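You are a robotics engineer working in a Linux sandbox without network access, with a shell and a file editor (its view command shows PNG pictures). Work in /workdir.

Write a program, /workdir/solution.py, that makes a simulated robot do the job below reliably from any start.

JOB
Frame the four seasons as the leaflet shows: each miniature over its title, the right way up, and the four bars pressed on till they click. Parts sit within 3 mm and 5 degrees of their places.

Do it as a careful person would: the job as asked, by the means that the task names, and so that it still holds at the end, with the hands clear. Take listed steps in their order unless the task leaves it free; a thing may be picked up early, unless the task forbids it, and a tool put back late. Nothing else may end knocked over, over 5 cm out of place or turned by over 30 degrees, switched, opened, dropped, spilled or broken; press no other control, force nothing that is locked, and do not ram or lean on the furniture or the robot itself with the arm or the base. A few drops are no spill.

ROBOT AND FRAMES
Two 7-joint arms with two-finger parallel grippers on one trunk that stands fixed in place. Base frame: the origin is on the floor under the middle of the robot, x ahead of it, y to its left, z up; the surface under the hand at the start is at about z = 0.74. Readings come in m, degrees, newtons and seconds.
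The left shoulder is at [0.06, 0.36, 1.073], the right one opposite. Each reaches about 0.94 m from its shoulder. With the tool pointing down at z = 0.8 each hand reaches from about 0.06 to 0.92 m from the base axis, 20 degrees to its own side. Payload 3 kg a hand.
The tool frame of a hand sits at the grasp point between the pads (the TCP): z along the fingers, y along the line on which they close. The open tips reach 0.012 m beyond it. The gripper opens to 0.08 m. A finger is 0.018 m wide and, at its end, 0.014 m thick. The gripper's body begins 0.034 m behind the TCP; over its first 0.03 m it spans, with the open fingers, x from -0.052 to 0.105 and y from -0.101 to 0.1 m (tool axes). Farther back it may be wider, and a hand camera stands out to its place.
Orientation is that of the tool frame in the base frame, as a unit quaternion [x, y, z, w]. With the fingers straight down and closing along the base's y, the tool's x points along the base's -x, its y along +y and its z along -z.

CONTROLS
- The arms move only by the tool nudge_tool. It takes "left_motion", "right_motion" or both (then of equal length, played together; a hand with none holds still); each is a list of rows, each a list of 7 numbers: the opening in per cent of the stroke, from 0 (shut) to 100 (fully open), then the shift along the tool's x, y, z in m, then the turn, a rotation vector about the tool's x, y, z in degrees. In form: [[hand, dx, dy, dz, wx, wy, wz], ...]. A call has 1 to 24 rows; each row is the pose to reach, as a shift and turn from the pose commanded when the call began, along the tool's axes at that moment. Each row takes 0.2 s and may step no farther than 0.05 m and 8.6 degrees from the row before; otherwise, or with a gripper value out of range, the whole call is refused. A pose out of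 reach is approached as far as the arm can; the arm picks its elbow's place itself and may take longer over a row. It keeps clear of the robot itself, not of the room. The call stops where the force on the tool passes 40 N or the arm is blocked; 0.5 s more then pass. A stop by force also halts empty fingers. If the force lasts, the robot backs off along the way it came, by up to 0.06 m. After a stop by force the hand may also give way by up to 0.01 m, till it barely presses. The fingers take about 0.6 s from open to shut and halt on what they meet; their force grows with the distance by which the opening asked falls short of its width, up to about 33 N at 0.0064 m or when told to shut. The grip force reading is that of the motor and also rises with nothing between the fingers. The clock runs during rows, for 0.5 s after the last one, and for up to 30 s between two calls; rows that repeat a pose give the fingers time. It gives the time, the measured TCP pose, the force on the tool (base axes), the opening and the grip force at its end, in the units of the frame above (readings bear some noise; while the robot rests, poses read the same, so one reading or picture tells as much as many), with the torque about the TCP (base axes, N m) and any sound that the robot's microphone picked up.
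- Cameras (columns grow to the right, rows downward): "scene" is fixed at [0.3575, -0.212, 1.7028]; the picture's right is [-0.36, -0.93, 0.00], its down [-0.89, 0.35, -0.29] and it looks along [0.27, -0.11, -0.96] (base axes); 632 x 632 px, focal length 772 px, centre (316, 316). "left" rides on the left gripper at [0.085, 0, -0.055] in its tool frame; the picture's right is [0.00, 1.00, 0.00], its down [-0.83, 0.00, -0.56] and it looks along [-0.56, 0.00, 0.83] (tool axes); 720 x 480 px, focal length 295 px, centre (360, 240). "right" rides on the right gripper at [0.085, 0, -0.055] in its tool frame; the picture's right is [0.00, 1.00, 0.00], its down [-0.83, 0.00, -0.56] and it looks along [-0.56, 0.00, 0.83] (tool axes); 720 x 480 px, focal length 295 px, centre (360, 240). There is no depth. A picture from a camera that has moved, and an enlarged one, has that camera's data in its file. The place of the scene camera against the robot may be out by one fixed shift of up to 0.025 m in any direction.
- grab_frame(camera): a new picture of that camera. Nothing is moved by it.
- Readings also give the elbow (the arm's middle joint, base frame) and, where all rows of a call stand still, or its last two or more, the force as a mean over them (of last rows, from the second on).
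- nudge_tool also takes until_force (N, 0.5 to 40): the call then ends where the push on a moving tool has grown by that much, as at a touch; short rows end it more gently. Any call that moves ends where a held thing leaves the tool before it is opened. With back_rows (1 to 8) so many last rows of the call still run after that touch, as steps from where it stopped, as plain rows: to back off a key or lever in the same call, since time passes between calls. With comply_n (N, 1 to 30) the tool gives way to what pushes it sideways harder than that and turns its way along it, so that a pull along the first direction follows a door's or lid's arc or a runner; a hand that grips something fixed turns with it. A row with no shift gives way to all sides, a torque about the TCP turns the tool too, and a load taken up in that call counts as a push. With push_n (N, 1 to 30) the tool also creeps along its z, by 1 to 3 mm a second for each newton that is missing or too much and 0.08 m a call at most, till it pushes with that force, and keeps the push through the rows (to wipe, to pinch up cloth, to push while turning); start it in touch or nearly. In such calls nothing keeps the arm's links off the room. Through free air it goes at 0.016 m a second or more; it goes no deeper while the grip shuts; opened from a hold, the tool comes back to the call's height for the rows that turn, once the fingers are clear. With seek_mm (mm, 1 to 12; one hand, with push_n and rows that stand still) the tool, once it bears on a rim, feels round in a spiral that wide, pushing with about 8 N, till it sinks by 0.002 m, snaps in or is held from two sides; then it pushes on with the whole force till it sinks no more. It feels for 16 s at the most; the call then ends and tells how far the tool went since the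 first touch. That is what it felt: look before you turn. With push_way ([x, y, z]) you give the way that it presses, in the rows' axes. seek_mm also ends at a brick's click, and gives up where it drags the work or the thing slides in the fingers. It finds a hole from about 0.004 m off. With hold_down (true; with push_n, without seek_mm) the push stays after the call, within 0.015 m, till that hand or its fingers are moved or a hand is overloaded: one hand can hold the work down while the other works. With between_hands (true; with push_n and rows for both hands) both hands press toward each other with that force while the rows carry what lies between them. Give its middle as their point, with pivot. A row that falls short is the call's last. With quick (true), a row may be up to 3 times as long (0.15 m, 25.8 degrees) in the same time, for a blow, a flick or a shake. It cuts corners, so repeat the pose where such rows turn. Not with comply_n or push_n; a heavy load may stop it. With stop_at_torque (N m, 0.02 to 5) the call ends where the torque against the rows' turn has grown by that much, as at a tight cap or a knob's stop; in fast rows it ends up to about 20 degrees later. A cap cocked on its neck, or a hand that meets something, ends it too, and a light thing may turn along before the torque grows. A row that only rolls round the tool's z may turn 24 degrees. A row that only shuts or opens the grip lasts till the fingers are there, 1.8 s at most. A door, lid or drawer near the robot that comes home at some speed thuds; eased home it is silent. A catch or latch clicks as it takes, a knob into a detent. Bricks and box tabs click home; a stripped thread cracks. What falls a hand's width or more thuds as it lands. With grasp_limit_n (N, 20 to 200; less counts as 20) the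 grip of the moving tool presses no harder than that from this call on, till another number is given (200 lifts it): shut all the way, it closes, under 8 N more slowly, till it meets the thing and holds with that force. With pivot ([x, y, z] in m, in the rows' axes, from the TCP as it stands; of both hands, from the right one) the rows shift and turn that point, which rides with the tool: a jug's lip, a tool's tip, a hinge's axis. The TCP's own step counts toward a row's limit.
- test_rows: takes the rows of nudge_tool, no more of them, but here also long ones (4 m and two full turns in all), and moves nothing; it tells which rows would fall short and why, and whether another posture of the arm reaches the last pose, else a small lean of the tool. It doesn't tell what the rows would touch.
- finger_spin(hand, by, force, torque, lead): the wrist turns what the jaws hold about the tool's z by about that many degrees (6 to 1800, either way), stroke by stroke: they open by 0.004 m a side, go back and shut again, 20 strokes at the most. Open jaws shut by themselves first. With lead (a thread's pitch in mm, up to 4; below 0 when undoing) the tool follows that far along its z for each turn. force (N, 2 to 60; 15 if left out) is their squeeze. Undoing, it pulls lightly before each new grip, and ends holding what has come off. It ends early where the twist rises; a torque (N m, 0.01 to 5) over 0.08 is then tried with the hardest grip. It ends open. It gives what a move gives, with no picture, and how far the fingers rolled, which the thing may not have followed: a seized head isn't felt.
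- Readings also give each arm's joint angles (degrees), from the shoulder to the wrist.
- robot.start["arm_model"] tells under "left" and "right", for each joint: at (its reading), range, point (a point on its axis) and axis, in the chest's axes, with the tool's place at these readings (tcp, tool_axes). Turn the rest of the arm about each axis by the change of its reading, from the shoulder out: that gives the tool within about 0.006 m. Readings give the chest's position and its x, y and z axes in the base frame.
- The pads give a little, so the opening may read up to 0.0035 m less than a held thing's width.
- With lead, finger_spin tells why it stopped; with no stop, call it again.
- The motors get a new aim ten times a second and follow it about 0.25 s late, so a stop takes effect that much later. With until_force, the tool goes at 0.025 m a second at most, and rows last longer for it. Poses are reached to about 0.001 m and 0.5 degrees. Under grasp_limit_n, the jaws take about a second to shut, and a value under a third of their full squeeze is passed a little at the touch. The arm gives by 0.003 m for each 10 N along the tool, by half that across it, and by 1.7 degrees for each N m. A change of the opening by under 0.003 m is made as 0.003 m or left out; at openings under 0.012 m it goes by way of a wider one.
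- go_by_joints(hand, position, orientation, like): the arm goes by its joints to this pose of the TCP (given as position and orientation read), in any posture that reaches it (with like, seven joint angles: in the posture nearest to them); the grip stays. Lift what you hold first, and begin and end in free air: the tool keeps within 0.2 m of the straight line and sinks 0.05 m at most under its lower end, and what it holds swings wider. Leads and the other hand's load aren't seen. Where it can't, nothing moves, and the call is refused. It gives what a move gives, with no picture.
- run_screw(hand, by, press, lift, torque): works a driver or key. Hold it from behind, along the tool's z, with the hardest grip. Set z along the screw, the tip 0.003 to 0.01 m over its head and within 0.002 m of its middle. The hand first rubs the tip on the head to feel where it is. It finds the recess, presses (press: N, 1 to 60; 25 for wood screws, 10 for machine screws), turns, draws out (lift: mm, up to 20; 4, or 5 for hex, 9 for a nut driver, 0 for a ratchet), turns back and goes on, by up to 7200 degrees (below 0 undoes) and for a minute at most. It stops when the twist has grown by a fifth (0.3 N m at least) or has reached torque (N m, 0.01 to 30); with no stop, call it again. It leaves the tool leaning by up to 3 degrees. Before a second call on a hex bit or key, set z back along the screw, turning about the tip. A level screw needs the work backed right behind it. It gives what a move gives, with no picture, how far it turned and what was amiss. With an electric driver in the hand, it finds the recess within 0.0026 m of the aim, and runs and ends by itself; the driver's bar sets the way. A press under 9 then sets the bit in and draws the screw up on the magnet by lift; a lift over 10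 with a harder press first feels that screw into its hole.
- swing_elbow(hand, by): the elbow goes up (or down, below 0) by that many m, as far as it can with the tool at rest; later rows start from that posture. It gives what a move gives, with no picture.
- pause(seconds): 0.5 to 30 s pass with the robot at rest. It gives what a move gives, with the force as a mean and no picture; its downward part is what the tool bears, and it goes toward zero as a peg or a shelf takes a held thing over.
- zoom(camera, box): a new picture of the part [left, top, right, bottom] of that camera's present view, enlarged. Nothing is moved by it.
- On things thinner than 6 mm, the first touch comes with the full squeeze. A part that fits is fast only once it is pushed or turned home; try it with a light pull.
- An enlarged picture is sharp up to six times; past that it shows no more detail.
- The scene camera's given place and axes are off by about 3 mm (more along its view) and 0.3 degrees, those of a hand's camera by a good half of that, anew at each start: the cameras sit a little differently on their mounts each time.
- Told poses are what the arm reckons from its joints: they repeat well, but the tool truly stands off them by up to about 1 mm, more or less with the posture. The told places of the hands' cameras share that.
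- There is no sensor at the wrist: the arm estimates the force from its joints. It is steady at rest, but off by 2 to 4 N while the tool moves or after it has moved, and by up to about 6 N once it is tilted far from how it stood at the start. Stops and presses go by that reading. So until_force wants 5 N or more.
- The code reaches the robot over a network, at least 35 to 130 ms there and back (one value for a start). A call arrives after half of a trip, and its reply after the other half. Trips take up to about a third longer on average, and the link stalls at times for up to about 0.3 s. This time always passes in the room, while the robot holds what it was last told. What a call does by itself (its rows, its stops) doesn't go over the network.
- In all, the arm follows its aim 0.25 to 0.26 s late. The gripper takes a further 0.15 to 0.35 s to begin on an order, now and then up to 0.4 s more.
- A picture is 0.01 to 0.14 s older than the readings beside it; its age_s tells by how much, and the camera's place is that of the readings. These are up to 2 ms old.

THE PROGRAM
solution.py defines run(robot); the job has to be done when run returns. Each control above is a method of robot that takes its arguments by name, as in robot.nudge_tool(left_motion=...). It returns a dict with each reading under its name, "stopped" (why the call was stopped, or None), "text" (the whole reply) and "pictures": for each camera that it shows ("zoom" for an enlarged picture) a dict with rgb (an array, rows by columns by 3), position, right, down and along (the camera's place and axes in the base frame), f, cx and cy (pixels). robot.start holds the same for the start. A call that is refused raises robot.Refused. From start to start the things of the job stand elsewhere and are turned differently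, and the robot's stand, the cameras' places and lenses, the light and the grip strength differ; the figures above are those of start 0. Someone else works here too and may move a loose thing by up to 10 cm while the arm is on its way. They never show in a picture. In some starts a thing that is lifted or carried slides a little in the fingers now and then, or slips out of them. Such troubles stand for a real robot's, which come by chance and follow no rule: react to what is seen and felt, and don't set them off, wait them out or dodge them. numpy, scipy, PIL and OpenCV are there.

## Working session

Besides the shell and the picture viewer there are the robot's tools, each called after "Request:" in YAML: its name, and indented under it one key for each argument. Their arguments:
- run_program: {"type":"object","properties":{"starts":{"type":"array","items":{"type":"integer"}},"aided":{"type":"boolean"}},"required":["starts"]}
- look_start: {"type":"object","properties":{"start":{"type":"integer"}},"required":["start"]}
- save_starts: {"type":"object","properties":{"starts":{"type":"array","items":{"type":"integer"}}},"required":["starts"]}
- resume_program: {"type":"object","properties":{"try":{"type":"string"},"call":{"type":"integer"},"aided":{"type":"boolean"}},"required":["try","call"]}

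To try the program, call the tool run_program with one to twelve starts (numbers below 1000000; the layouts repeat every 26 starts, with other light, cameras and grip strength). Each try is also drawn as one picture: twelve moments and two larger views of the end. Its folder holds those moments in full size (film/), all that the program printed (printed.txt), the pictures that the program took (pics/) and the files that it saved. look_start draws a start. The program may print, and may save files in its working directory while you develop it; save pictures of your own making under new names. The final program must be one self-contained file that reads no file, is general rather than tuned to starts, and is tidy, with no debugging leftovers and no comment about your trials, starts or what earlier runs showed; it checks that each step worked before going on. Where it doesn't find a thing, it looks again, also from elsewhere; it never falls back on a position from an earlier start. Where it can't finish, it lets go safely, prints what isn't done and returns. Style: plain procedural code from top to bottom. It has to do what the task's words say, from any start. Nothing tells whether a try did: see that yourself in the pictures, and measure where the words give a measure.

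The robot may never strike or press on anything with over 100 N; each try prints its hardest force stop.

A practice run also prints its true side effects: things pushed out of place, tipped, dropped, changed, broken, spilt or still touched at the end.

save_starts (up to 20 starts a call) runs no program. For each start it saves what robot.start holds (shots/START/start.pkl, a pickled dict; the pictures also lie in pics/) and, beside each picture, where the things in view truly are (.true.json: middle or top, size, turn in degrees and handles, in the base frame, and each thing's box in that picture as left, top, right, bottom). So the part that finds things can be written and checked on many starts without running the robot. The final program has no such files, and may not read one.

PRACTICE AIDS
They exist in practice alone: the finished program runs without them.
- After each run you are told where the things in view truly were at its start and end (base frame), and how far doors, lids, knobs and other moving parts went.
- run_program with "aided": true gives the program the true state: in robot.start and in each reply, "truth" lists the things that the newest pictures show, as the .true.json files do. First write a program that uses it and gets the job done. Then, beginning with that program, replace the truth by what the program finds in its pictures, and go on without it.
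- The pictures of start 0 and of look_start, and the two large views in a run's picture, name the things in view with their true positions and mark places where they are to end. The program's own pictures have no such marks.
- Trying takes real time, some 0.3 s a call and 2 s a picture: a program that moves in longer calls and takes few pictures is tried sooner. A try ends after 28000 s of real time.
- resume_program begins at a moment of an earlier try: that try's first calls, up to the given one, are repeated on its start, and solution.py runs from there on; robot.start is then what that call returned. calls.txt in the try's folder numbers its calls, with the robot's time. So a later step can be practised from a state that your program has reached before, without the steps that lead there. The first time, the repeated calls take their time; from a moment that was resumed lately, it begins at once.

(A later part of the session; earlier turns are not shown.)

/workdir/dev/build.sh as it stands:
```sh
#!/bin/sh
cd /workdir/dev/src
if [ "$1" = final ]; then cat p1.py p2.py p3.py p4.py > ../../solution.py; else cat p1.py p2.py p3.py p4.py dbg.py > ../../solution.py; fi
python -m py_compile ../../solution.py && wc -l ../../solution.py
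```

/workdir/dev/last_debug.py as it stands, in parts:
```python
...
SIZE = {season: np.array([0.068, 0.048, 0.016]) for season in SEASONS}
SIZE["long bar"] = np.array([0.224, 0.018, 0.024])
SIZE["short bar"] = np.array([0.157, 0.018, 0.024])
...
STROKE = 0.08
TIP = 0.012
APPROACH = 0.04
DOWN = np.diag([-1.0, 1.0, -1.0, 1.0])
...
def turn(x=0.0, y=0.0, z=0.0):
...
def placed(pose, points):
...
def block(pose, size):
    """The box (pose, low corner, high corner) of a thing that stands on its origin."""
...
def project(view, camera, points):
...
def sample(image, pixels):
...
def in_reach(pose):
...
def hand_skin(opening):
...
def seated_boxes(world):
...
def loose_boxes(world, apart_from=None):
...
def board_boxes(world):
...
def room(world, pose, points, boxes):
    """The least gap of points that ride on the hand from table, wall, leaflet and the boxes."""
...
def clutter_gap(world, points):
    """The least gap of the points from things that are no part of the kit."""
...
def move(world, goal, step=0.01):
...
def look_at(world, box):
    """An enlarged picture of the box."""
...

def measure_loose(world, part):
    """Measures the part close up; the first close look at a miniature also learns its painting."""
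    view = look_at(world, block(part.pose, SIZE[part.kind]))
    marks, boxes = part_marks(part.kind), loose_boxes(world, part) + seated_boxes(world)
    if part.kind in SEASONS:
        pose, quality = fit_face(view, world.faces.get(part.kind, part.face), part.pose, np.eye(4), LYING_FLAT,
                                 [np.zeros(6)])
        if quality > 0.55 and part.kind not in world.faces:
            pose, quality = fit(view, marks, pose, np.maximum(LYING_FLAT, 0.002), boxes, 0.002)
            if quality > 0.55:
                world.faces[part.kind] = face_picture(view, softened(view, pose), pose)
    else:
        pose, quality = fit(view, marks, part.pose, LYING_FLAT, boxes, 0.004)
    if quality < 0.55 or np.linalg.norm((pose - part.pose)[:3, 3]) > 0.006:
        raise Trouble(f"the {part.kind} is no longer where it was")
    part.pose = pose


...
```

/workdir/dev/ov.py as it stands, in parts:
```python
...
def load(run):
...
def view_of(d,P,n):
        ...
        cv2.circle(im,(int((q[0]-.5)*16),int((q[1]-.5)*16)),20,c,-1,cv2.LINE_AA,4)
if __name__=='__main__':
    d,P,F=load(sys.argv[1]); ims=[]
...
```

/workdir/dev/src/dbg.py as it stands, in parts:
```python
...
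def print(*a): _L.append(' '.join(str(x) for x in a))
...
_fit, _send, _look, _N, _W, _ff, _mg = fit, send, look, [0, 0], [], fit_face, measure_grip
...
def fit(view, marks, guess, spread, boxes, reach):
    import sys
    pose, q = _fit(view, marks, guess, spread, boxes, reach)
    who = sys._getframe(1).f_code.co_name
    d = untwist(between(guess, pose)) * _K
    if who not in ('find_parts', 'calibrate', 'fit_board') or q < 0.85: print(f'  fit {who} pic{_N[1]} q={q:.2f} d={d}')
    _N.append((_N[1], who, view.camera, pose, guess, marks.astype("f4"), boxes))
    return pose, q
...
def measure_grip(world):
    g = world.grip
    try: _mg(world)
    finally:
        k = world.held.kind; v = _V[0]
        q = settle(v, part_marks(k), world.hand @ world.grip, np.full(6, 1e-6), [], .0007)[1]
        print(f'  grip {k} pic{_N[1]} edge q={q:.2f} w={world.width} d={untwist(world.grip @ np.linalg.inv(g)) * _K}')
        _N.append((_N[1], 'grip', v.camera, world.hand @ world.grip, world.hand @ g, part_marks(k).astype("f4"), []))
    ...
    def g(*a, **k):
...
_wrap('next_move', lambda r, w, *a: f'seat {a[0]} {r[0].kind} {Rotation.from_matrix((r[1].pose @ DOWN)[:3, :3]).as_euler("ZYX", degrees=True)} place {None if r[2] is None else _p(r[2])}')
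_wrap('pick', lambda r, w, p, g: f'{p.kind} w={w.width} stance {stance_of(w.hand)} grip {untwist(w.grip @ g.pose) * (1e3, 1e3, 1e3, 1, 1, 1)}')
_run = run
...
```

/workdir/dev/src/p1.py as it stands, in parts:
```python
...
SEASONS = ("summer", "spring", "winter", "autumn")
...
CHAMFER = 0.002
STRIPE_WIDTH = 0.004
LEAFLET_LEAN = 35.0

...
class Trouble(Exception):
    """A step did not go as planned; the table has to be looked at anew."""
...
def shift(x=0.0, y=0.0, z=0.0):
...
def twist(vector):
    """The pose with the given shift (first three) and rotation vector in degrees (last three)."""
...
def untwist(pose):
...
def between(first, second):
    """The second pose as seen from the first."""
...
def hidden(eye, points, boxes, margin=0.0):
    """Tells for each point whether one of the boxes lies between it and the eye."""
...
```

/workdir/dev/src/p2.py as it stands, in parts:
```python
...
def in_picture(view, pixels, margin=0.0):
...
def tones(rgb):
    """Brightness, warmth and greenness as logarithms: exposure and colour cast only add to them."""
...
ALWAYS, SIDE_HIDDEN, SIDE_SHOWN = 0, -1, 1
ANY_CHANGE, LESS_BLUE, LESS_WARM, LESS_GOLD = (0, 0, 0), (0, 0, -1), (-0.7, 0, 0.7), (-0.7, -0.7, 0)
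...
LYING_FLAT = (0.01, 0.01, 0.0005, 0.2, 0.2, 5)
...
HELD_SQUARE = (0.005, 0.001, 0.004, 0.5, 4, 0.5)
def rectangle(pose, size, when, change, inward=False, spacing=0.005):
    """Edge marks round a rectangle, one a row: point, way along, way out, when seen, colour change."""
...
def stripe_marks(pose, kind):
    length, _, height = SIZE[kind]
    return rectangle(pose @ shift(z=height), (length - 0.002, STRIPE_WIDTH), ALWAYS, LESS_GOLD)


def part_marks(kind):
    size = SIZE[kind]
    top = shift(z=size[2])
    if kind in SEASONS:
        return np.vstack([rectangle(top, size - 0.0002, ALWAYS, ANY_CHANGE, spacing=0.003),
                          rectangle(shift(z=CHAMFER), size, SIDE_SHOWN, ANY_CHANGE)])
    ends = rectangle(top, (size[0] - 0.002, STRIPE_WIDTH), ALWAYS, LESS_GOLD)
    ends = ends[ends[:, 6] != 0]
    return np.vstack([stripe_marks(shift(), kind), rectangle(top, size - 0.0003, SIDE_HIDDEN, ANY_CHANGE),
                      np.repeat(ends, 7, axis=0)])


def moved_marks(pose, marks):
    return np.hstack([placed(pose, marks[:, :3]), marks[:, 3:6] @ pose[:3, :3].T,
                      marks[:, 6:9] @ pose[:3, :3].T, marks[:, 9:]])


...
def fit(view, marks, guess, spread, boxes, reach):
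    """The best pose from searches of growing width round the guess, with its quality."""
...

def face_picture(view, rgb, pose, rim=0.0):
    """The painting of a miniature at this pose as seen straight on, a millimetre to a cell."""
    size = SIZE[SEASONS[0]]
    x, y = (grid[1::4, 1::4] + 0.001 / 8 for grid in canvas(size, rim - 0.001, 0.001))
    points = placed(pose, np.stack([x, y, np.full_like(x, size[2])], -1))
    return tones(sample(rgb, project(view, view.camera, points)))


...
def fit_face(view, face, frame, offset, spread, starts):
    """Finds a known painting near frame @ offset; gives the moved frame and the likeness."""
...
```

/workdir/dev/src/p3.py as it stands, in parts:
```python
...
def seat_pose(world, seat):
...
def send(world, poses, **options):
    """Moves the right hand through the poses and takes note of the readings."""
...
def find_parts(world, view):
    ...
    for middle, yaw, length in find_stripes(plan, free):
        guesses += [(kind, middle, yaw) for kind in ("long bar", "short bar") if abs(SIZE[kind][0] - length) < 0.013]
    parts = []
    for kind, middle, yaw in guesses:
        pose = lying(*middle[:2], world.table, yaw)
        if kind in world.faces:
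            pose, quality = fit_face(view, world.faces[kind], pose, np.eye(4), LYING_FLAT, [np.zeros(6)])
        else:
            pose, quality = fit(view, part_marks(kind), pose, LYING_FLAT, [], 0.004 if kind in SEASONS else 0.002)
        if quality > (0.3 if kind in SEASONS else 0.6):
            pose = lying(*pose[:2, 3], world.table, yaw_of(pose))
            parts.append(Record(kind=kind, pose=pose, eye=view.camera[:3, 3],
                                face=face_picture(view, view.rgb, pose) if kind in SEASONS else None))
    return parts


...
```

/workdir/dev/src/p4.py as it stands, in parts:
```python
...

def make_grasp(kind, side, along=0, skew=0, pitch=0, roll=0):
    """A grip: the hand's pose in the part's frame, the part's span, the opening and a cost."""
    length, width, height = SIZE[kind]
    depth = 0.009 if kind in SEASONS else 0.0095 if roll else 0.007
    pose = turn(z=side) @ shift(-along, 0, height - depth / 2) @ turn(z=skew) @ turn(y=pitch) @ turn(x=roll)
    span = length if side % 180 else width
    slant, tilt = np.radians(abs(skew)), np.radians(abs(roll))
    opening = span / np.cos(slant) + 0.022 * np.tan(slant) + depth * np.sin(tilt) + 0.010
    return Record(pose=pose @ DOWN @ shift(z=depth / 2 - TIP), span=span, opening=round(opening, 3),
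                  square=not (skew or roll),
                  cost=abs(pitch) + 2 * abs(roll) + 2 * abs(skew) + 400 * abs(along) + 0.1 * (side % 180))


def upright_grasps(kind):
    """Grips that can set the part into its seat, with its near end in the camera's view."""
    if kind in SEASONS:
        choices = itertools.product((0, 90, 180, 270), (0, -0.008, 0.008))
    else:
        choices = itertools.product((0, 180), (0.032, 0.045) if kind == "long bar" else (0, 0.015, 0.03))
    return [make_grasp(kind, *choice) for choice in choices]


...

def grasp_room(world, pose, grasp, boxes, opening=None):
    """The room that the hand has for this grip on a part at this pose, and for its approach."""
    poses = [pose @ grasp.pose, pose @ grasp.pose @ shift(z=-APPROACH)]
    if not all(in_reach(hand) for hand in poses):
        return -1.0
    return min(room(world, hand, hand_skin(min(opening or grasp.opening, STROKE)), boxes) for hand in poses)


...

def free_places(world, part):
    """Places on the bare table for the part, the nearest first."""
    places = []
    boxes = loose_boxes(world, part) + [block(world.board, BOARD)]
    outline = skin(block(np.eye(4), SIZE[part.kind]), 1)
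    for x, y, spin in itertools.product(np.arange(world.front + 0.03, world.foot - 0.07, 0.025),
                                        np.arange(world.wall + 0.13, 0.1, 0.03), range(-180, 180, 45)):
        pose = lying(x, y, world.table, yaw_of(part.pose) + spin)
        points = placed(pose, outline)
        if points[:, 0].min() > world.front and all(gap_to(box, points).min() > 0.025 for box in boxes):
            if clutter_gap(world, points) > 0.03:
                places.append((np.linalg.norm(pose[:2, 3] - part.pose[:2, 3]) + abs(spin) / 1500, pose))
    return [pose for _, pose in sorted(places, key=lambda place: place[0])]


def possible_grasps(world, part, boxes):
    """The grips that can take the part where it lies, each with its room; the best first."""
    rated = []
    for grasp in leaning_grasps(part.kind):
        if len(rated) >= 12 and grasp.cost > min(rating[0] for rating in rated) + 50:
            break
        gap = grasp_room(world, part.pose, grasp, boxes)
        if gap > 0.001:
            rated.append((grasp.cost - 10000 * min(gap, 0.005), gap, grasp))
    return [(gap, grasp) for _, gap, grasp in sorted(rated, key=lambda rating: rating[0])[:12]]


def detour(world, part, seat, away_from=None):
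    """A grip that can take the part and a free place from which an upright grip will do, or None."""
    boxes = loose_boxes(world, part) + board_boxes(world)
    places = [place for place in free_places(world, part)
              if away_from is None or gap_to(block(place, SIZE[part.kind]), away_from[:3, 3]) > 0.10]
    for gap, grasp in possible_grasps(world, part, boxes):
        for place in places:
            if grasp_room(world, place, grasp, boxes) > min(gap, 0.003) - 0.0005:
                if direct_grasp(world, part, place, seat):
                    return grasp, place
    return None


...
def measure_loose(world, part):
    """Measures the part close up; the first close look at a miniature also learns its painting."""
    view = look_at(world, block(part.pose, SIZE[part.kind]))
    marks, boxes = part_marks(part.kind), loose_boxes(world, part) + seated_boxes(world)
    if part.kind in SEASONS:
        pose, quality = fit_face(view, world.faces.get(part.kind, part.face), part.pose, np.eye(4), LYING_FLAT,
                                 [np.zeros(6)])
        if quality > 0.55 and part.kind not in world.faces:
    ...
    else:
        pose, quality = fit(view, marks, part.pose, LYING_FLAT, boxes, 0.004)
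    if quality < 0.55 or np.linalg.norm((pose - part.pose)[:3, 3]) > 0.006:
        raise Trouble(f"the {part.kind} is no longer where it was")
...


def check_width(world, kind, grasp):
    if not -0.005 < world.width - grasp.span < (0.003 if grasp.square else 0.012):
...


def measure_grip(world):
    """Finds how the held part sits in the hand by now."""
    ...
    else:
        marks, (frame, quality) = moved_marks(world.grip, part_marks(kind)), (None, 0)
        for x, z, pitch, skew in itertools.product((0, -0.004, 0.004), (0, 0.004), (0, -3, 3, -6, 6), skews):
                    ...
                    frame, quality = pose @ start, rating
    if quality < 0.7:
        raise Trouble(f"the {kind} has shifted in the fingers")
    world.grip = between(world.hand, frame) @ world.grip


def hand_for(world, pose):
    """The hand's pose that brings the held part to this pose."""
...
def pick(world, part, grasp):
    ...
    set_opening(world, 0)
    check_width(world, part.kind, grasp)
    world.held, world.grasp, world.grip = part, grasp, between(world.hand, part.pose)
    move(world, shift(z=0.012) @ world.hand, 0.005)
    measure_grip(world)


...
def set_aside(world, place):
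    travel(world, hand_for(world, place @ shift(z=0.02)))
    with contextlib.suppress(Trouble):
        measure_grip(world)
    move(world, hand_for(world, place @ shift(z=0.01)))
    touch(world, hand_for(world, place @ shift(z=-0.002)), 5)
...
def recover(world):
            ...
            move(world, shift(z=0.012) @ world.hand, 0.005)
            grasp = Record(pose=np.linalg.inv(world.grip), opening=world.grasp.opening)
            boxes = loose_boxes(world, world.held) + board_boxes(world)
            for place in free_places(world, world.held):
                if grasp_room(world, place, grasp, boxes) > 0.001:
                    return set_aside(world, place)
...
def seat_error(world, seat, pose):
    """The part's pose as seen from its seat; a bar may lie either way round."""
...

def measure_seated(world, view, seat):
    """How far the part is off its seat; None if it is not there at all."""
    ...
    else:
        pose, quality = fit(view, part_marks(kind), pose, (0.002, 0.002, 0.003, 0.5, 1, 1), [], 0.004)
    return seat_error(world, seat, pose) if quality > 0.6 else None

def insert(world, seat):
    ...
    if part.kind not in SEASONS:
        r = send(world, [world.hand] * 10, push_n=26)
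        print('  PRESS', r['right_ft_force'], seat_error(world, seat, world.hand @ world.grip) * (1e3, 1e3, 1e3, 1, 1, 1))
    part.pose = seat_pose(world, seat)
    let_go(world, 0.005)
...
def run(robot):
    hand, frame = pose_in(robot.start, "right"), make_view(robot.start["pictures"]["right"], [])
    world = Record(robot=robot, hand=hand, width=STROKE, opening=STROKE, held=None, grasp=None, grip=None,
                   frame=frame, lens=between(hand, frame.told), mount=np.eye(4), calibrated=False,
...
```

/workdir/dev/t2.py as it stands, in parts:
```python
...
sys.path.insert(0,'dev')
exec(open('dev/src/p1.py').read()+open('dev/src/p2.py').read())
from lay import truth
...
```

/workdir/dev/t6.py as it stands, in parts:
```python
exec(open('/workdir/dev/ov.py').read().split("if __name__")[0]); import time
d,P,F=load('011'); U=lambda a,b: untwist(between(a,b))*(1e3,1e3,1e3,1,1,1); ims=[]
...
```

View /workdir/dev/a.png

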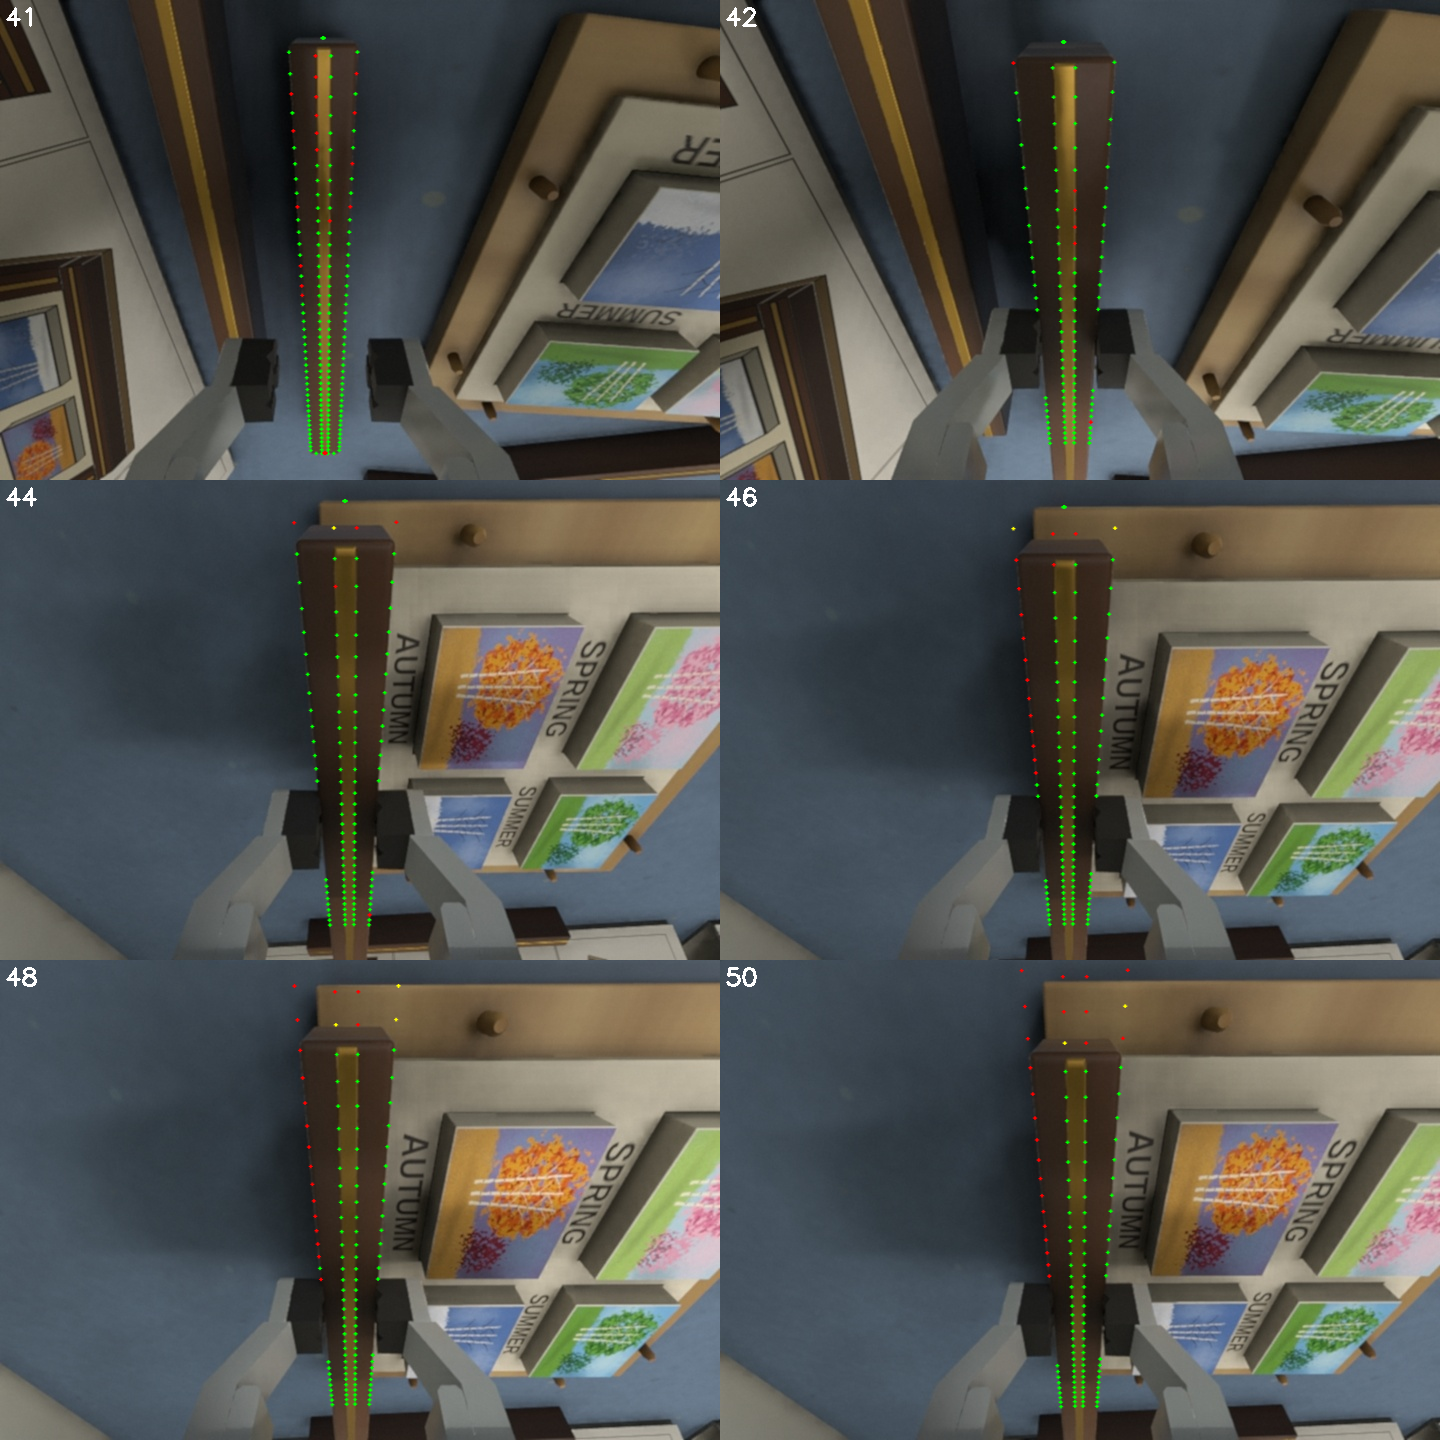

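```bash
cd /workdir; cat > dev/t4.py <<'EOF'
import sys
sys.argv=sys.argv[:1]+sys.argv[1:]
exec(open('/workdir/dev/ov.py').read().split("if __name__")[0])
import matplotlib; matplotlib.use('Agg'); import matplotlib.pyplot as plt
fig,ax=plt.subplots(4,2,figsize=(14,11)); ax=ax.ravel()
strips=[]
for a,(run,n) in zip(ax,[('012_start12',41),('012_start12',42),('012_start12',44),('012_start12',57),('012_start12',62),('012_start10',41),('012_start10',46),('012_start10',48)]):
    d,P,F=load(run); v,p=view_of(d,P,n)
    pose=[f for f in F if f[0]==n and f[1] in('grip','measure_loose')][-1][3]
    L=SIZE['long bar'][0]
    for sgn in (-1,1):
        xs=np.arange(-0.012,0.012,0.0001)
        ys=np.arange(-0.012,0.0121,0.0002)
        X,Y=np.meshgrid(sgn*(xs+L/2),ys)
        pts=placed(pose,np.stack([X,Y,np.full_like(X,.024)],-1))
        rgb=sample(v.rgb,project(v,v.camera,pts))
        lg=np.log(rgb.clip(0)+8); yel=lg[...,:2].mean(-1)-lg[...,2]
        prof=yel[abs(ys)<.0013].mean(0)-yel[(abs(ys)>.0035)&(abs(ys)<.006)].mean(0)
        a.plot(xs*1e3,prof); strips.append(rgb)
    a.set_title(f'{run} {n}'); a.grid()
plt.tight_layout(); plt.savefig('/workdir/dev/b.png',dpi=70)
cv2.imwrite('/workdir/dev/c.png',np.vstack([np.hstack(strips[k:k+4]) for k in range(0,16,4)])[...,::-1].clip(0,255)*1.5)
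EOF
python dev/t4.py
```

```text
Traceback (most recent call last):
  File "/workdir/dev/t4.py", line 4, in <module>
    import matplotlib; matplotlib.use('Agg'); import matplotlib.pyplot as plt
    ^^^^^^^^^^^^^^^^^
ModuleNotFoundError: No module named 'matplotlib'
```

```bash
cd /workdir; cat > dev/t4.py <<'EOF'
exec(open('/workdir/dev/ov.py').read().split("if __name__")[0])
strips=[]
for (run,n) in [('012_start12',41),('012_start12',42),('012_start12',44),('012_start12',57),('012_start12',62),('012_start10',41),('012_start10',46),('012_start10',48)]:
    d,P,F=load(run); v,p=view_of(d,P,n)
    pose=[f for f in F if f[0]==n and f[1] in('grip','measure_loose')][-1][3]
    L=SIZE['long bar'][0]
    for sgn in (-1,1):
        xs=np.arange(-0.012,0.012,0.0001)
        ys=np.arange(-0.011,0.0111,0.0001)
        X,Y=np.meshgrid(sgn*(xs+L/2),ys)
        pts=placed(pose,np.stack([X,Y,np.full_like(X,.024)],-1))
        rgb=sample(v.rgb,project(v,v.camera,pts))
        lg=np.log(rgb.clip(0)+8); yel=lg[...,:2].mean(-1)-lg[...,2]
        prof=yel[abs(ys)<.0013].mean(0)-yel[(abs(ys)>.0035)&(abs(ys)<.006)].mean(0)
        im=(rgb[...,::-1].clip(0,255)*1.6).clip(0,255).astype('u1').copy()
        cv2.polylines(im,[np.c_[np.arange(len(xs)),210-prof*150].astype('i4')],False,(0,255,0))
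        cv2.line(im,(120,0),(120,30),(255,255,255)); cv2.putText(im,f'{run[-2:]}:{n}',(2,14),0,.5,(255,255,255))
        strips.append(im)
cv2.imwrite('/workdir/dev/a.png',np.vstack([np.hstack(strips[k:k+4]) for k in range(0,16,4)]))
EOF
python dev/t4.py
```

```text
(no output)
```

View /workdir/dev/a.png

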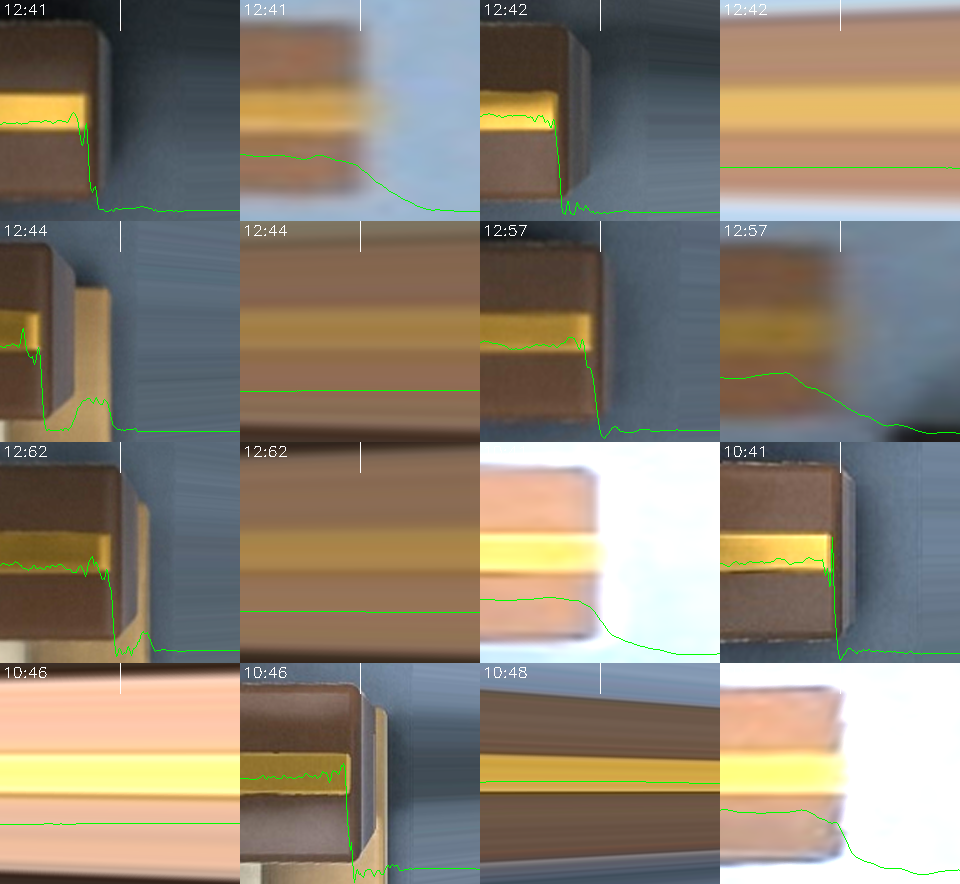

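```bash
cd /workdir; python - <<'EOF'
import re
p='dev/src/p2.py'; s=open(p).read()
old=s[s.index("    ends = rectangle(top, (size[0] - 0.002, STRIPE_WIDTH), ALWAYS, LESS_GOLD)"):s.index("def moved_marks")]
new='''    marks = np.vstack([stripe_marks(shift(), kind), rectangle(top, size - 0.0003, SIDE_HIDDEN, ANY_CHANGE)])
    return marks[marks[:, 3] != 0]


'''
s=s.replace(old,new)
s=s.replace("(length - 0.002, STRIPE_WIDTH)","(length - 2 * STRIPE_INSET, STRIPE_WIDTH)")
old="def face_picture("
new='''def stripe_slide(view, kind, pose, boxes):
    """How far the bar lies along itself from the pose, by its stripe's ends; None if none is seen."""
    length, _, height = SIZE[kind]
    steps, across = np.arange(-150, 151) * 0.0001, np.arange(-12, 13) * 0.0005
    slides, weights = [], []
    for side in (-1, 1):
        x, y = np.meshgrid(side * (length / 2 - STRIPE_INSET + steps), across)
        points = placed(pose, np.stack([x, y, np.full_like(x, height)], -1))
        pixels = project(view, view.camera, points)
        colour = tones(sample(view.rgb, pixels))
        yellow = 0.75 * colour[..., 1] + colour[..., 2] / 3
        stripe = yellow[abs(across) < 0.0013].mean(0) - yellow[abs(across) > 0.0033].mean(0)
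        drop = np.convolve(stripe, np.repeat([-1, 1], 30) / 30, "valid")
        end = drop.argmax() + 30
        seen = in_picture(view, pixels[12, end], 3)
        seen &= not hidden(view.camera[:3, 3], points[12, [end]], view.screen + boxes, 0.002).any()
        if seen and drop.max() > 0.3 * max(stripe[:end].mean(), 0.3) and 0 < drop.argmax() < len(drop) - 1:
            slides.append(side * steps[end])
            weights.append(np.sum((pixels[12, end + 5] - pixels[12, end - 5]) ** 2))
    return np.average(slides, weights=weights) if slides else None


def fit_bar(view, kind, frame, offset, spread, boxes, reach):
    """Finds a bar near frame @ offset by its sides and its stripe; gives the moved frame and the quality."""
    marks = moved_marks(offset, part_marks(kind))
    for width in (reach, 0.001):
        frame, quality = fit(view, marks, frame, spread, boxes, width)
        slide = stripe_slide(view, kind, frame @ offset, boxes)
        if slide is None:
            return frame, 0.0
        frame = frame @ offset @ shift(slide) @ np.linalg.inv(offset)
    return frame, quality


def face_picture('''
s=s.replace(old,new,1)
open(p,'w').write(s)
p='dev/src/p1.py'; s=open(p).read()
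s=s.replace("STRIPE_WIDTH = 0.004\n","STRIPE_WIDTH, STRIPE_INSET = 0.004, 0.001\n")
open(p,'w').write(s)

p='dev/src/p3.py'; s=open(p).read()
s=s.replace('''        else:
            pose, quality = fit(view, part_marks(kind), pose, LYING_FLAT, [], 0.004 if kind in SEASONS else 0.002)
''','''        elif kind in SEASONS:
            pose, quality = fit(view, part_marks(kind), pose, LYING_FLAT, [], 0.004)
        else:
            pose, quality = fit_bar(view, kind, pose, np.eye(4), LYING_FLAT, [], 0.002)
''')
open(p,'w').write(s)

p='dev/src/p4.py'; s=open(p).read()
s=s.replace('''        pose, quality = fit(view, marks, part.pose, LYING_FLAT, boxes, 0.004)
''','''        pose, quality = fit_bar(view, part.kind, part.pose, np.eye(4), LYING_FLAT, boxes, 0.004)
''')
old=s[s.index("        marks, (frame, quality) = moved_marks(world.grip"):s.index("    if quality < 0.7:\n        raise Trouble(f\"the {kind} has shifted")]
new='''        frame, quality = None, 0
        for z, pitch, skew in itertools.product((0, 0.004), (0, -3, 3, -6, 6), skews):
            if quality < 0.93:
                start = twist((0, 0, z, skew, pitch, 0))
                pose, rating = fit_bar(view, kind, world.hand, start @ world.grip, spread, [], 0.002)
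                if rating > quality:
                    frame, quality = pose @ start, rating
'''
s=s.replace(old,new)
s=s.replace('''        pose, quality = fit(view, part_marks(kind), pose, (0.002, 0.002, 0.003, 0.5, 1, 1), [], 0.004)
''','''        pose, quality = fit_bar(view, kind, pose, np.eye(4), (0.002, 0.002, 0.003, 0.5, 1, 1), [], 0.004)
''')
old=s[s.index("        r = send(world, [world.hand] * 10, push_n=26)"):s.index("    part.pose = seat_pose(world, seat)")]
new='''        print('  PRESS', press(world), seat_error(world, seat, world.hand @ world.grip) * (1e3, 1e3, 1e3, 1, 1, 1))
'''
s=s.replace(old,new)
s=s.replace('''def measure_seated(''','''def press(world):
    """Pushes straight down, harder if need be; tells whether a click was heard."""
    for force in (28, 35):
        poses = [shift(z=-0.001 * row) @ world.hand for row in range(1, 25)]
        if "snap" in send(world, poses, until_force=force)["text"]:
            return True
    return False


def measure_seated(''')
open(p,'w').write(s)
EOF
sed -i "s/if who not in ('find_parts', 'calibrate', 'fit_board') or q < 0.85/if who not in ('find_parts', 'calibrate', 'fit_board', 'fit_bar') or (q < 0.85 and who != 'fit_bar')/; s/    _N.append((_N\[1\], who, view.camera, pose, guess, marks.astype(\"f4\"), boxes))/    if who != 'fit_bar': _N.append((_N[1], who, view.camera, pose, guess, marks.astype(\"f4\"), boxes))/" dev/src/dbg.py
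python - <<'EOF'
p='/workdir/dev/src/dbg.py'; s=open(p).read()
s=s.replace("def measure_grip(world):","""_fb = fit_bar
def fit_bar(view, kind, frame, offset, spread, boxes, reach):
    import sys
    pose, q = _fb(view, kind, frame, offset, spread, boxes, reach)
    who = sys._getframe(1).f_code.co_name
    if who not in ('measure_grip', 'find_parts') or q < .8: print(f'  bar {who} pic{_N[1]} q={q:.2f} d={untwist(between(frame, pose)) * _K}')
    if who != 'measure_grip': _N.append((_N[1], who, view.camera, pose @ offset, frame @ offset, part_marks(kind).astype("f4"), boxes))
    return pose, q
def measure_grip(world):""")
open(p,'w').write(s)
EOF
dev/build.sh
cat > dev/t5.py <<'EOF'
exec(open('/workdir/dev/ov.py').read().split("if __name__")[0])
for (run,ns) in [('012_start12',(41,42,44,46,48,57,58,60,62)),('012_start10',(41,42,44,46,48,49,50,52,53,55))]:
  d,P,F=load(run)
  for n in ns:
    v,p=view_of(d,P,n)
    f=[f for f in F if f[0]==n and f[1] in('grip','measure_loose')][-1]
    pose=f[3]
    new,q=fit_bar(v,'long bar',pose,np.eye(4),LYING_FLAT,[],0.002)
    print(run,n,f[1],round(q,2),untwist(between(pose,new))*(1e3,1e3,1e3,1,1,1),untwist(between(p['hand'],new))[:3]*1e3)
EOF
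python dev/t5.py
```

```text
1292 ../../solution.py
012_start12 41 measure_loose 0.93 [ 1.97 -0.01  0.28 -0.02  0.25 -0.01] [-31.82   0.08  68.13]
012_start12 42 grip 0.93 [ 3.11 -0.02  0.03 -0.05  0.01  0.01] [-33.94  -0.51  30.45]
012_start12 44 grip 0.98 [ 6.8   0.   -0.08  0.01  0.02 -0.  ] [-34.34  -0.49  30.91]
012_start12 46 grip 0.89 [ 8.01 -0.   -0.04 -0.03  0.02  0.01] [-34.02  -0.6   30.76]
012_start12 48 grip 0.0 [-0.01 -0.   -0.    0.   -0.   -0.  ] [-21.62  -0.59  31.06]
012_start12 57 measure_loose 0.91 [-0.51 -0.03  0.16 -0.03  0.27 -0.01] [-32.07   0.6   68.63]
012_start12 58 grip 0.91 [-0.27 -0.02  0.16 -0.03  0.14 -0.03] [-31.49  -0.37  29.81]
012_start12 60 grip 0.96 [-0.2   0.01 -0.02  0.02  0.   -0.  ] [-32.27  -0.28  30.14]
012_start12 62 grip 0.89 [-0.24 -0.01  0.02 -0.02 -0.01  0.  ] [-31.92  -0.41  30.18]
012_start10 41 measure_loose 0.91 [ 0.56 -0.    0.84  0.01 -0.1  -0.  ] [-32.3   -0.14  69.08]
012_start10 42 grip 0.89 [ 0.1  -0.02  0.17 -0.02 -0.09  0.01] [-31.91  -0.17  29.09]
012_start10 44 grip 0.99 [ 0.21 -0.01  0.01 -0.03  0.01 -0.  ] [-31.96  -0.14  29.45]
012_start10 46 grip 1.0 [-0.2  -0.01 -0.   -0.03  0.01 -0.  ] [-32.42  -0.11  29.54]
012_start10 48 measure_loose 0.99 [ 2.59 -0.1  -0.57  0.04 -0.08  0.01] [-3.83  3.23 67.51]
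012_start10 49 grip 0.0 [-0.   -0.   -0.02  0.   -0.01  0.  ] [ 0.8   3.58 26.52]
012_start10 50 grip 0.0 [-0.06 -0.    0.01  0.01  0.05  0.02] [-4.02 -2.91 29.82]
012_start10 52 measure_loose 0.86 [ 0.95 -0.04  0.1  -0.05 -0.1  -0.  ] [-30.91  -0.37  67.92]
012_start10 53 grip 0.83 [ 0.79 -0.02  0.17 -0.02 -0.11  0.01] [-31.3   -0.28  30.38]
012_start10 55 grip 1.0 [-0.28 -0.01  0.05 -0.03  0.01 -0.  ] [-32.19  -0.27  29.97]
```

```bash
cd /workdir; ls runs/007_start28 | head; for f in runs/0{07,08,09,10,11,12}*/log.txt; do [ -f $f ] && grep -H -A4 "place (" $f | grep -E "next_move|grip|pick" | cut -c1-220; done | sed 's/runs\///; s/\/log.txt//' | head -50
```

```text
P.pkl
calls.txt
film
film.png
pics
printed.txt
solution.py
012_start10:next_move [1.2s] seat 5 long bar [ 0.  0. -9.] place (0.795,-0.374,0.7403,-180)
012_start10-  grip long bar pic49 edge q=0.99 w=0.0175 d=[ 0.01 -0.67 -1.09 -0.78  0.04  0.18]
012_start10-pick [0.1s] long bar w=0.0175 stance [ 0.84 -0.14  0.78 89.89  0.09 -9.06] grip [ 0.84  0.2   0.29 -0.82 -0.11  0.01]
012_start10-  grip long bar pic50 edge q=0.86 w=0.0174 d=[-4.24  0.95  3.35 16.01 -1.37  0.15]
012_start12:next_move [1.3s] seat 5 long bar [ 0.  0. 24.] place (0.574,-0.314,0.7404,-6)
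012_start12-pick TROUBLE the long bar is no longer where it was
012_start12:next_move [1.3s] seat 5 long bar [ 0.  0. 24.] place (0.599,-0.314,0.7404,-6)
012_start12-pick TROUBLE the long bar is no longer where it was
```

```bash
cd /workdir; python - <<'EOF'
p='dev/src/p2.py'; s=open(p).read()
old=s[s.index("def fit_bar("):s.index("def face_picture(")]
new='''def fit_bar(view, kind, frame, offset, spread, boxes, reach, needs_end=True):
    """Finds a bar near frame @ offset by its sides and its stripe; gives the moved frame and the quality."""
    marks = moved_marks(offset, part_marks(kind))
    for width in (reach, 0.001):
        frame, quality = fit(view, marks, frame, spread, boxes, width)
        slide = stripe_slide(view, kind, frame @ offset, boxes)
        if slide is None:
            return frame, 0.0 if needs_end else quality
        frame = frame @ offset @ shift(slide) @ np.linalg.inv(offset)
    return frame, quality


'''
s=s.replace(old,new)
open(p,'w').write(s)

p='dev/src/p4.py'; s=open(p).read()
old=s[s.index("def make_grasp("):s.index("def upright_grasps(")]
new='''def make_grasp(kind, side, along=0, skew=0, pitch=0, roll=0):
    """A grip: the hand's pose in the part's frame before and after the pads have squared the part."""
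    length, width, height = SIZE[kind]
    depth = 0.009 if kind in SEASONS else 0.0095 if roll else 0.007
    middle, tool = turn(z=side) @ shift(-along, 0, height - depth / 2), DOWN @ shift(z=depth / 2 - TIP)
    span = length if side % 180 else width
    slant, tilt = np.radians(abs(skew)), np.radians(abs(roll))
    opening = span / np.cos(slant) + 0.022 * np.tan(slant) + depth * np.sin(tilt) + 0.010
    return Record(pose=middle @ turn(z=skew) @ turn(y=pitch) @ turn(x=roll) @ tool,
                  squared=middle @ turn(y=pitch) @ tool, span=span, opening=round(opening, 3),
                  cost=abs(pitch) + 2 * abs(roll) + 2 * abs(skew) + 400 * abs(along) + 0.1 * (side % 180))


'''
s=s.replace(old,new)
old=s[s.index("def grasp_room("):s.index("def free_places(")]
new='''def hand_room(world, hand, opening, boxes):
    """The room that the hand has at this pose and on its approach; below 0 if out of reach."""
    poses = [hand, hand @ shift(z=-APPROACH)]
    if not all(in_reach(pose) for pose in poses):
        return -1.0
    return min(room(world, pose, hand_skin(min(opening, STROKE)), boxes) for pose in poses)


def direct_grasp(world, part, pose, seat):
    """The best upright grip that works both at this pose and at the seat, if there is one."""
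    others = loose_boxes(world, part)
    neighbours = seated_boxes(world) if part.kind in SEASONS else []
    rated = []
    for grasp in upright_grasps(part.kind):
        gap = min(hand_room(world, pose @ grasp.pose, grasp.opening, others + board_boxes(world)),
                  hand_room(world, seat_pose(world, seat) @ grasp.pose, grasp.span + 0.006, others + neighbours))
        if gap > 0.002:
            crowding = clutter_gap(world, placed(pose @ grasp.pose, hand_skin(grasp.opening)))
            rated.append((grasp.cost - 8000 * min(gap, 0.005) - 1000 * min(crowding, 0.01), grasp))
    return min(rated, key=lambda rating: rating[0])[1] if rated else None


'''
s=s.replace(old,new)
s=s.replace("gap = grasp_room(world, part.pose, grasp, boxes)","gap = hand_room(world, part.pose @ grasp.pose, grasp.opening, boxes)")
s=s.replace("if grasp_room(world, place, grasp, boxes) > min(gap, 0.003) - 0.0005:","if hand_room(world, place @ grasp.squared, grasp.span + 0.012, boxes) > min(gap, 0.003) - 0.0005:")
s=s.replace('''            grasp = Record(pose=np.linalg.inv(world.grip), opening=world.grasp.opening)
''','')
s=s.replace("if grasp_room(world, place, grasp, boxes) > 0.001:","if hand_room(world, hand_for(world, place), world.span + 0.012, boxes) > 0.001:")
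old=s[s.index("def check_width("):s.index("def hand_for(")]
new='''def measure_grip(world, exact=True):
    """Finds how the held part sits in the hand by now."""
    kind = world.held.kind
    if abs(world.width - world.span) > 0.005:
        raise Trouble(f"the {kind} is not between the fingers")
    view = look_at(world, block(world.hand @ world.grip, SIZE[kind]))
    if kind in SEASONS:
        starts = [(0, 0, z, 0, pitch, 0) for z in (0, 0.005) for pitch in (0, -10, 10)]
        frame, quality = fit_face(view, world.faces[kind], world.hand, world.grip, HELD_SQUARE, starts)
    else:
        frame, quality = None, 0
        for z, pitch in itertools.product((0, 0.004), (0, -3, 3, -6, 6)):
            if quality < 0.88:
                start = twist((0, 0, z, 0, pitch, 0))
                pose, rating = fit_bar(view, kind, world.hand, start @ world.grip, HELD_SQUARE, [], 0.002, exact)
                if rating > quality:
                    frame, quality = pose @ start, rating
    if quality < 0.7:
        raise Trouble(f"the {kind} has shifted in the fingers")
    world.grip = between(world.hand, frame) @ world.grip


'''
s=s.replace(old,new)
s=s.replace('''    check_width(world, part.kind, grasp)
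    world.held, world.grasp, world.grip = part, grasp, between(world.hand, part.pose)
    move(world, shift(z=0.012) @ world.hand, 0.005)
    measure_grip(world)
''','''    if not -0.005 < world.width - grasp.span < 0.012:
        raise Trouble(f"the {part.kind} is not between the fingers")
    world.held, world.span, world.grip = part, grasp.span, np.linalg.inv(grasp.squared)
    move(world, shift(z=0.012) @ world.hand, 0.005)
    measure_grip(world, exact=False)
''')
s=s.replace('''    with contextlib.suppress(Trouble):
        measure_grip(world)
''','''    with contextlib.suppress(Trouble):
        measure_grip(world, exact=False)
''')
s=s.replace("held=None, grasp=None, grip=None","held=None, span=None, grip=None")
open(p,'w').write(s)
p='/workdir/dev/src/dbg.py'; s=open(p).read()
s=s.replace("def fit_bar(view, kind, frame, offset, spread, boxes, reach):","def fit_bar(view, kind, frame, offset, spread, boxes, reach, *a):").replace("_fb(view, kind, frame, offset, spread, boxes, reach)","_fb(view, kind, frame, offset, spread, boxes, reach, *a)")
s=s.replace("def measure_grip(world):","def measure_grip(world, **k):").replace("try: _mg(world)","try: _mg(world, **k)")
s=s.replace("untwist(w.grip @ g.pose)","untwist(w.grip @ g.squared)")
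open(p,'w').write(s)
EOF
dev/build.sh; cat dev/t3.py | head -60
```

```text
1286 ../../solution.py
import sys,time
sys.path.insert(0,'dev')
exec(''.join(open(f'dev/src/p{k}.py').read() for k in (1,2,3,4)))
from lay import truth
np.set_printoptions(precision=1,suppress=True)
def make(s):
    T=truth(s); w=Record(table=.74,filled=[],loose=[],held=None); cl=[]
    for t in T:
        n=t['name']; P=lying(*t['centre'][:2],.74,t['yaw'])
        if 'backboard' in n: w.board=P
        elif 'mini' in n: w.loose.append(Record(kind=n.split()[0],pose=P))
        elif 'long' in n: w.loose.append(Record(kind='long bar',pose=P))
        elif 'short' in n: w.loose.append(Record(kind='short bar',pose=P@turn(z=90)))
        elif 'grid' in n:
            gx,gy=t['centre'][:2]; cl+=[(gx+r*np.cos(a),gy+r*np.sin(a)) for r in (0,.01,.022) for a in np.arange(0,6.3,.2)]
    cl=np.array(cl); gx=cl[:,0].mean(); gy=cl[:,1].mean()
    g=np.array([t['centre'][:2] for t in T if 'grid' in t['name']]).min(0); w.foot=g[0]+.273; w.wall=g[1]-.647; w.front=.345; w.clutter=cKDTree(cl); return w,T
if __name__=='__main__':
  for s in map(int,sys.argv[1:]):
    w,T=make(s); o=f'{s}: '; t0=time.time()
    for it in range(20):
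        if len(w.filled)==8: break
        seat=next_seat(w)
        try: part,g,pl=next_move(w,seat)
        except Trouble as e:
            o+=f' [{seat} FAIL]'; part=[p for p in w.loose if p.kind==SEATS[seat][0]][0]; pl=None
        if pl is None: w.loose=[p for p in w.loose if p is not part]; w.filled.append(seat); continue
        gap=grasp_room(w,part.pose,g,loose_boxes(w,part)+board_boxes(w))
        e=Rotation.from_matrix((g.pose@DOWN)[:3,:3]).as_euler('ZYX',degrees=True)
        o+=f' [{seat}{part.kind[:3]} {np.round(e).astype(int)} a{(g.pose@shift(z=TIP))[0,3]*1e3:.0f} g{gap*1e3:.1f} {np.linalg.norm(pl[:2,3]-part.pose[:2,3]):.2f}/{wrapped(yaw_of(pl)-yaw_of(part.pose)):.0f}]'
        part.pose=pl
    print(' '.join(o.split()),f'{time.time()-t0:.0f}s',flush=True)
```

Request:
run_program:
  starts: [12,0]

```text
start 12: the program ran to its end; ended at 491 s after 253 calls; force stops 0; side effects: none; picture: runs/015_start12/film.png
truly, at the start (base frame, m): frame backboard middle [0.59, -0.176, 0.752], turned -5.0 degrees; autumn miniature middle [0.464, -0.393, 0.748], turned 149.0 degrees; winter miniature middle [0.583, -0.377, 0.748], turned -64.0 degrees; spring miniature middle [0.681, -0.382, 0.748], turned -65.0 degrees; summer miniature middle [0.771, -0.388, 0.748], turned 82.0 degrees; long frame bar middle [0.763, -0.164, 0.752], turned -89.0 degrees; short frame bar middle [0.562, -0.019, 0.752], turned -77.0 degrees; long frame bar middle [0.803, -0.21, 0.752], turned -90.0 degrees; short frame bar middle [0.65, 0.048, 0.752], turned 81.0 degrees; rinsing grid middle [0.565, 0.112, 0.767], turned 90.0 degrees; yellow rinsing cup middle [0.565, 0.195, 0.762], turned 90.0 degrees; rinsing grid middle [0.653, 0.112, 0.767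], turned 90.0 degrees; blue rinsing cup middle [0.653, 0.195, 0.762], turned 90.0 degrees; rinsing grid middle [0.741, 0.112, 0.767], turned 90.0 degrees; red rinsing cup middle [0.741, 0.195, 0.762], turned 90.0 degrees; brush washer base middle [0.625, 0.35, 0.758], turned -90.0 degrees
truly, at the end (base frame, m): frame backboard middle [0.59, -0.177, 0.752], turned -5.0 degrees; autumn miniature middle [0.545, -0.206, 0.762], turned -5.0 degrees; winter miniature middle [0.63, -0.213, 0.762], turned -5.0 degrees; spring miniature middle [0.551, -0.134, 0.762], turned -5.0 degrees; summer miniature middle [0.637, -0.142, 0.762], turned -5.0 degrees; long frame bar middle [0.583, -0.264, 0.766], turned -5.0 degrees; short frame bar middle [0.45, 0.016, 0.752], turned -77.0 degrees; long frame bar middle [0.598, -0.089, 0.766], turned -5.0 degrees; short frame bar middle [0.65, 0.048, 0.752], turned 81.0 degrees; yellow rinsing cup middle [0.565, 0.195, 0.762], turned 90.0 degrees; brush washer base middle [0.625, 0.35, 0.758], turned -90.0 degrees; red ringed brush middle [0.62, 0.483, 0.761], turned -90.0 degrees; yellow ringed brush middle [0.62, 0.514, 0.761], turned -90.0 degrees; blue rinsing cup middle [0.653, 0.195, 0.762], turned 90.0 degrees; rinsing grid middle [0.565, 0.112, 0.767], turned 90.0 degrees
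Looking again: the hand fell short of its place.
Looking again: there is no way to take hold of the long bar.
Looking again: there is no way to take hold of the long bar.
Looking again: there is no way to take hold of the long bar.
Looking again: there is no way to take hold of the long bar.
END filled [0, 1, 2, 3, 5] elbow 0.171 cpu 62

start 0: the program ran to its end; ended at 536 s after 270 calls; force stops 0; side effects: none; picture: runs/015_start0/film.png
truly, at the start (base frame, m): frame backboard middle [0.601, -0.242, 0.752], turned -93.0 degrees; autumn miniature middle [0.44, -0.436, 0.748], turned 82.0 degrees; winter miniature middle [0.607, -0.427, 0.748], turned -68.0 degrees; spring miniature middle [0.698, -0.424, 0.748], turned -92.0 degrees; summer miniature middle [0.743, -0.513, 0.748], turned 24.0 degrees; long frame bar middle [0.761, -0.265, 0.752], turned -89.0 degrees; short frame bar middle [0.635, -0.079, 0.752], turned 95.0 degrees; long frame bar middle [0.8, -0.236, 0.752], turned -92.0 degrees; short frame bar middle [0.572, 0.001, 0.752], turned -99.0 degrees; rinsing grid middle [0.565, 0.062, 0.767], turned 90.0 degrees; rinsing grid middle [0.653, 0.062, 0.767], turned 90.0 degrees; yellow rinsing cup middle [0.565, 0.145, 0.762], turned 90.0 degrees; blue rinsing cup middle [0.653, 0.145, 0.762], turned 90.0 degrees; rinsing grid middle [0.741, 0.062, 0.767], turned 90.0 degrees; red rinsing cup middle [0.741, 0.145, 0.762], turned 90.0 degrees; black thumb nut middle [0.77, 0.215, 0.748], turned 90.0 degrees
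truly, at the end (base frame, m): frame backboard middle [0.602, -0.241, 0.752], turned -93.0 degrees; autumn miniature middle [0.572, -0.197, 0.762], turned -93.0 degrees; winter miniature middle [0.568, -0.283, 0.762], turned -93.0 degrees; spring miniature middle [0.643, -0.2, 0.762], turned -92.0 degrees; summer miniature middle [0.639, -0.286, 0.762], turned -92.0 degrees; long frame bar middle [0.514, -0.237, 0.766], turned -93.0 degrees; short frame bar middle [0.635, -0.079, 0.752], turned 95.0 degrees; long frame bar middle [0.691, -0.245, 0.767], turned -93.0 degrees; short frame bar middle [0.572, 0.001, 0.752], turned -99.0 degrees; red ringed brush middle [0.62, 0.433, 0.761], turned -90.0 degrees; brush washer base middle [0.625, 0.3, 0.758], turned -90.0 degrees; yellow ringed brush middle [0.62, 0.464, 0.761], turned -90.0 degrees; yellow rinsing cup middle [0.565, 0.145, 0.762], turned 90.0 degrees; brush rest middle [0.62, 0.51, 0.751], turned -90.0 degrees
Looking again: the long bar does not lie right in its seat.
Looking again: there is no way to take hold of the long bar.
Looking again: the long bar is no longer where it was.
Looking again: the long bar is no longer where it was.
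END filled [0, 1, 2, 3, 5] elbow 0.19 cpu 63
```

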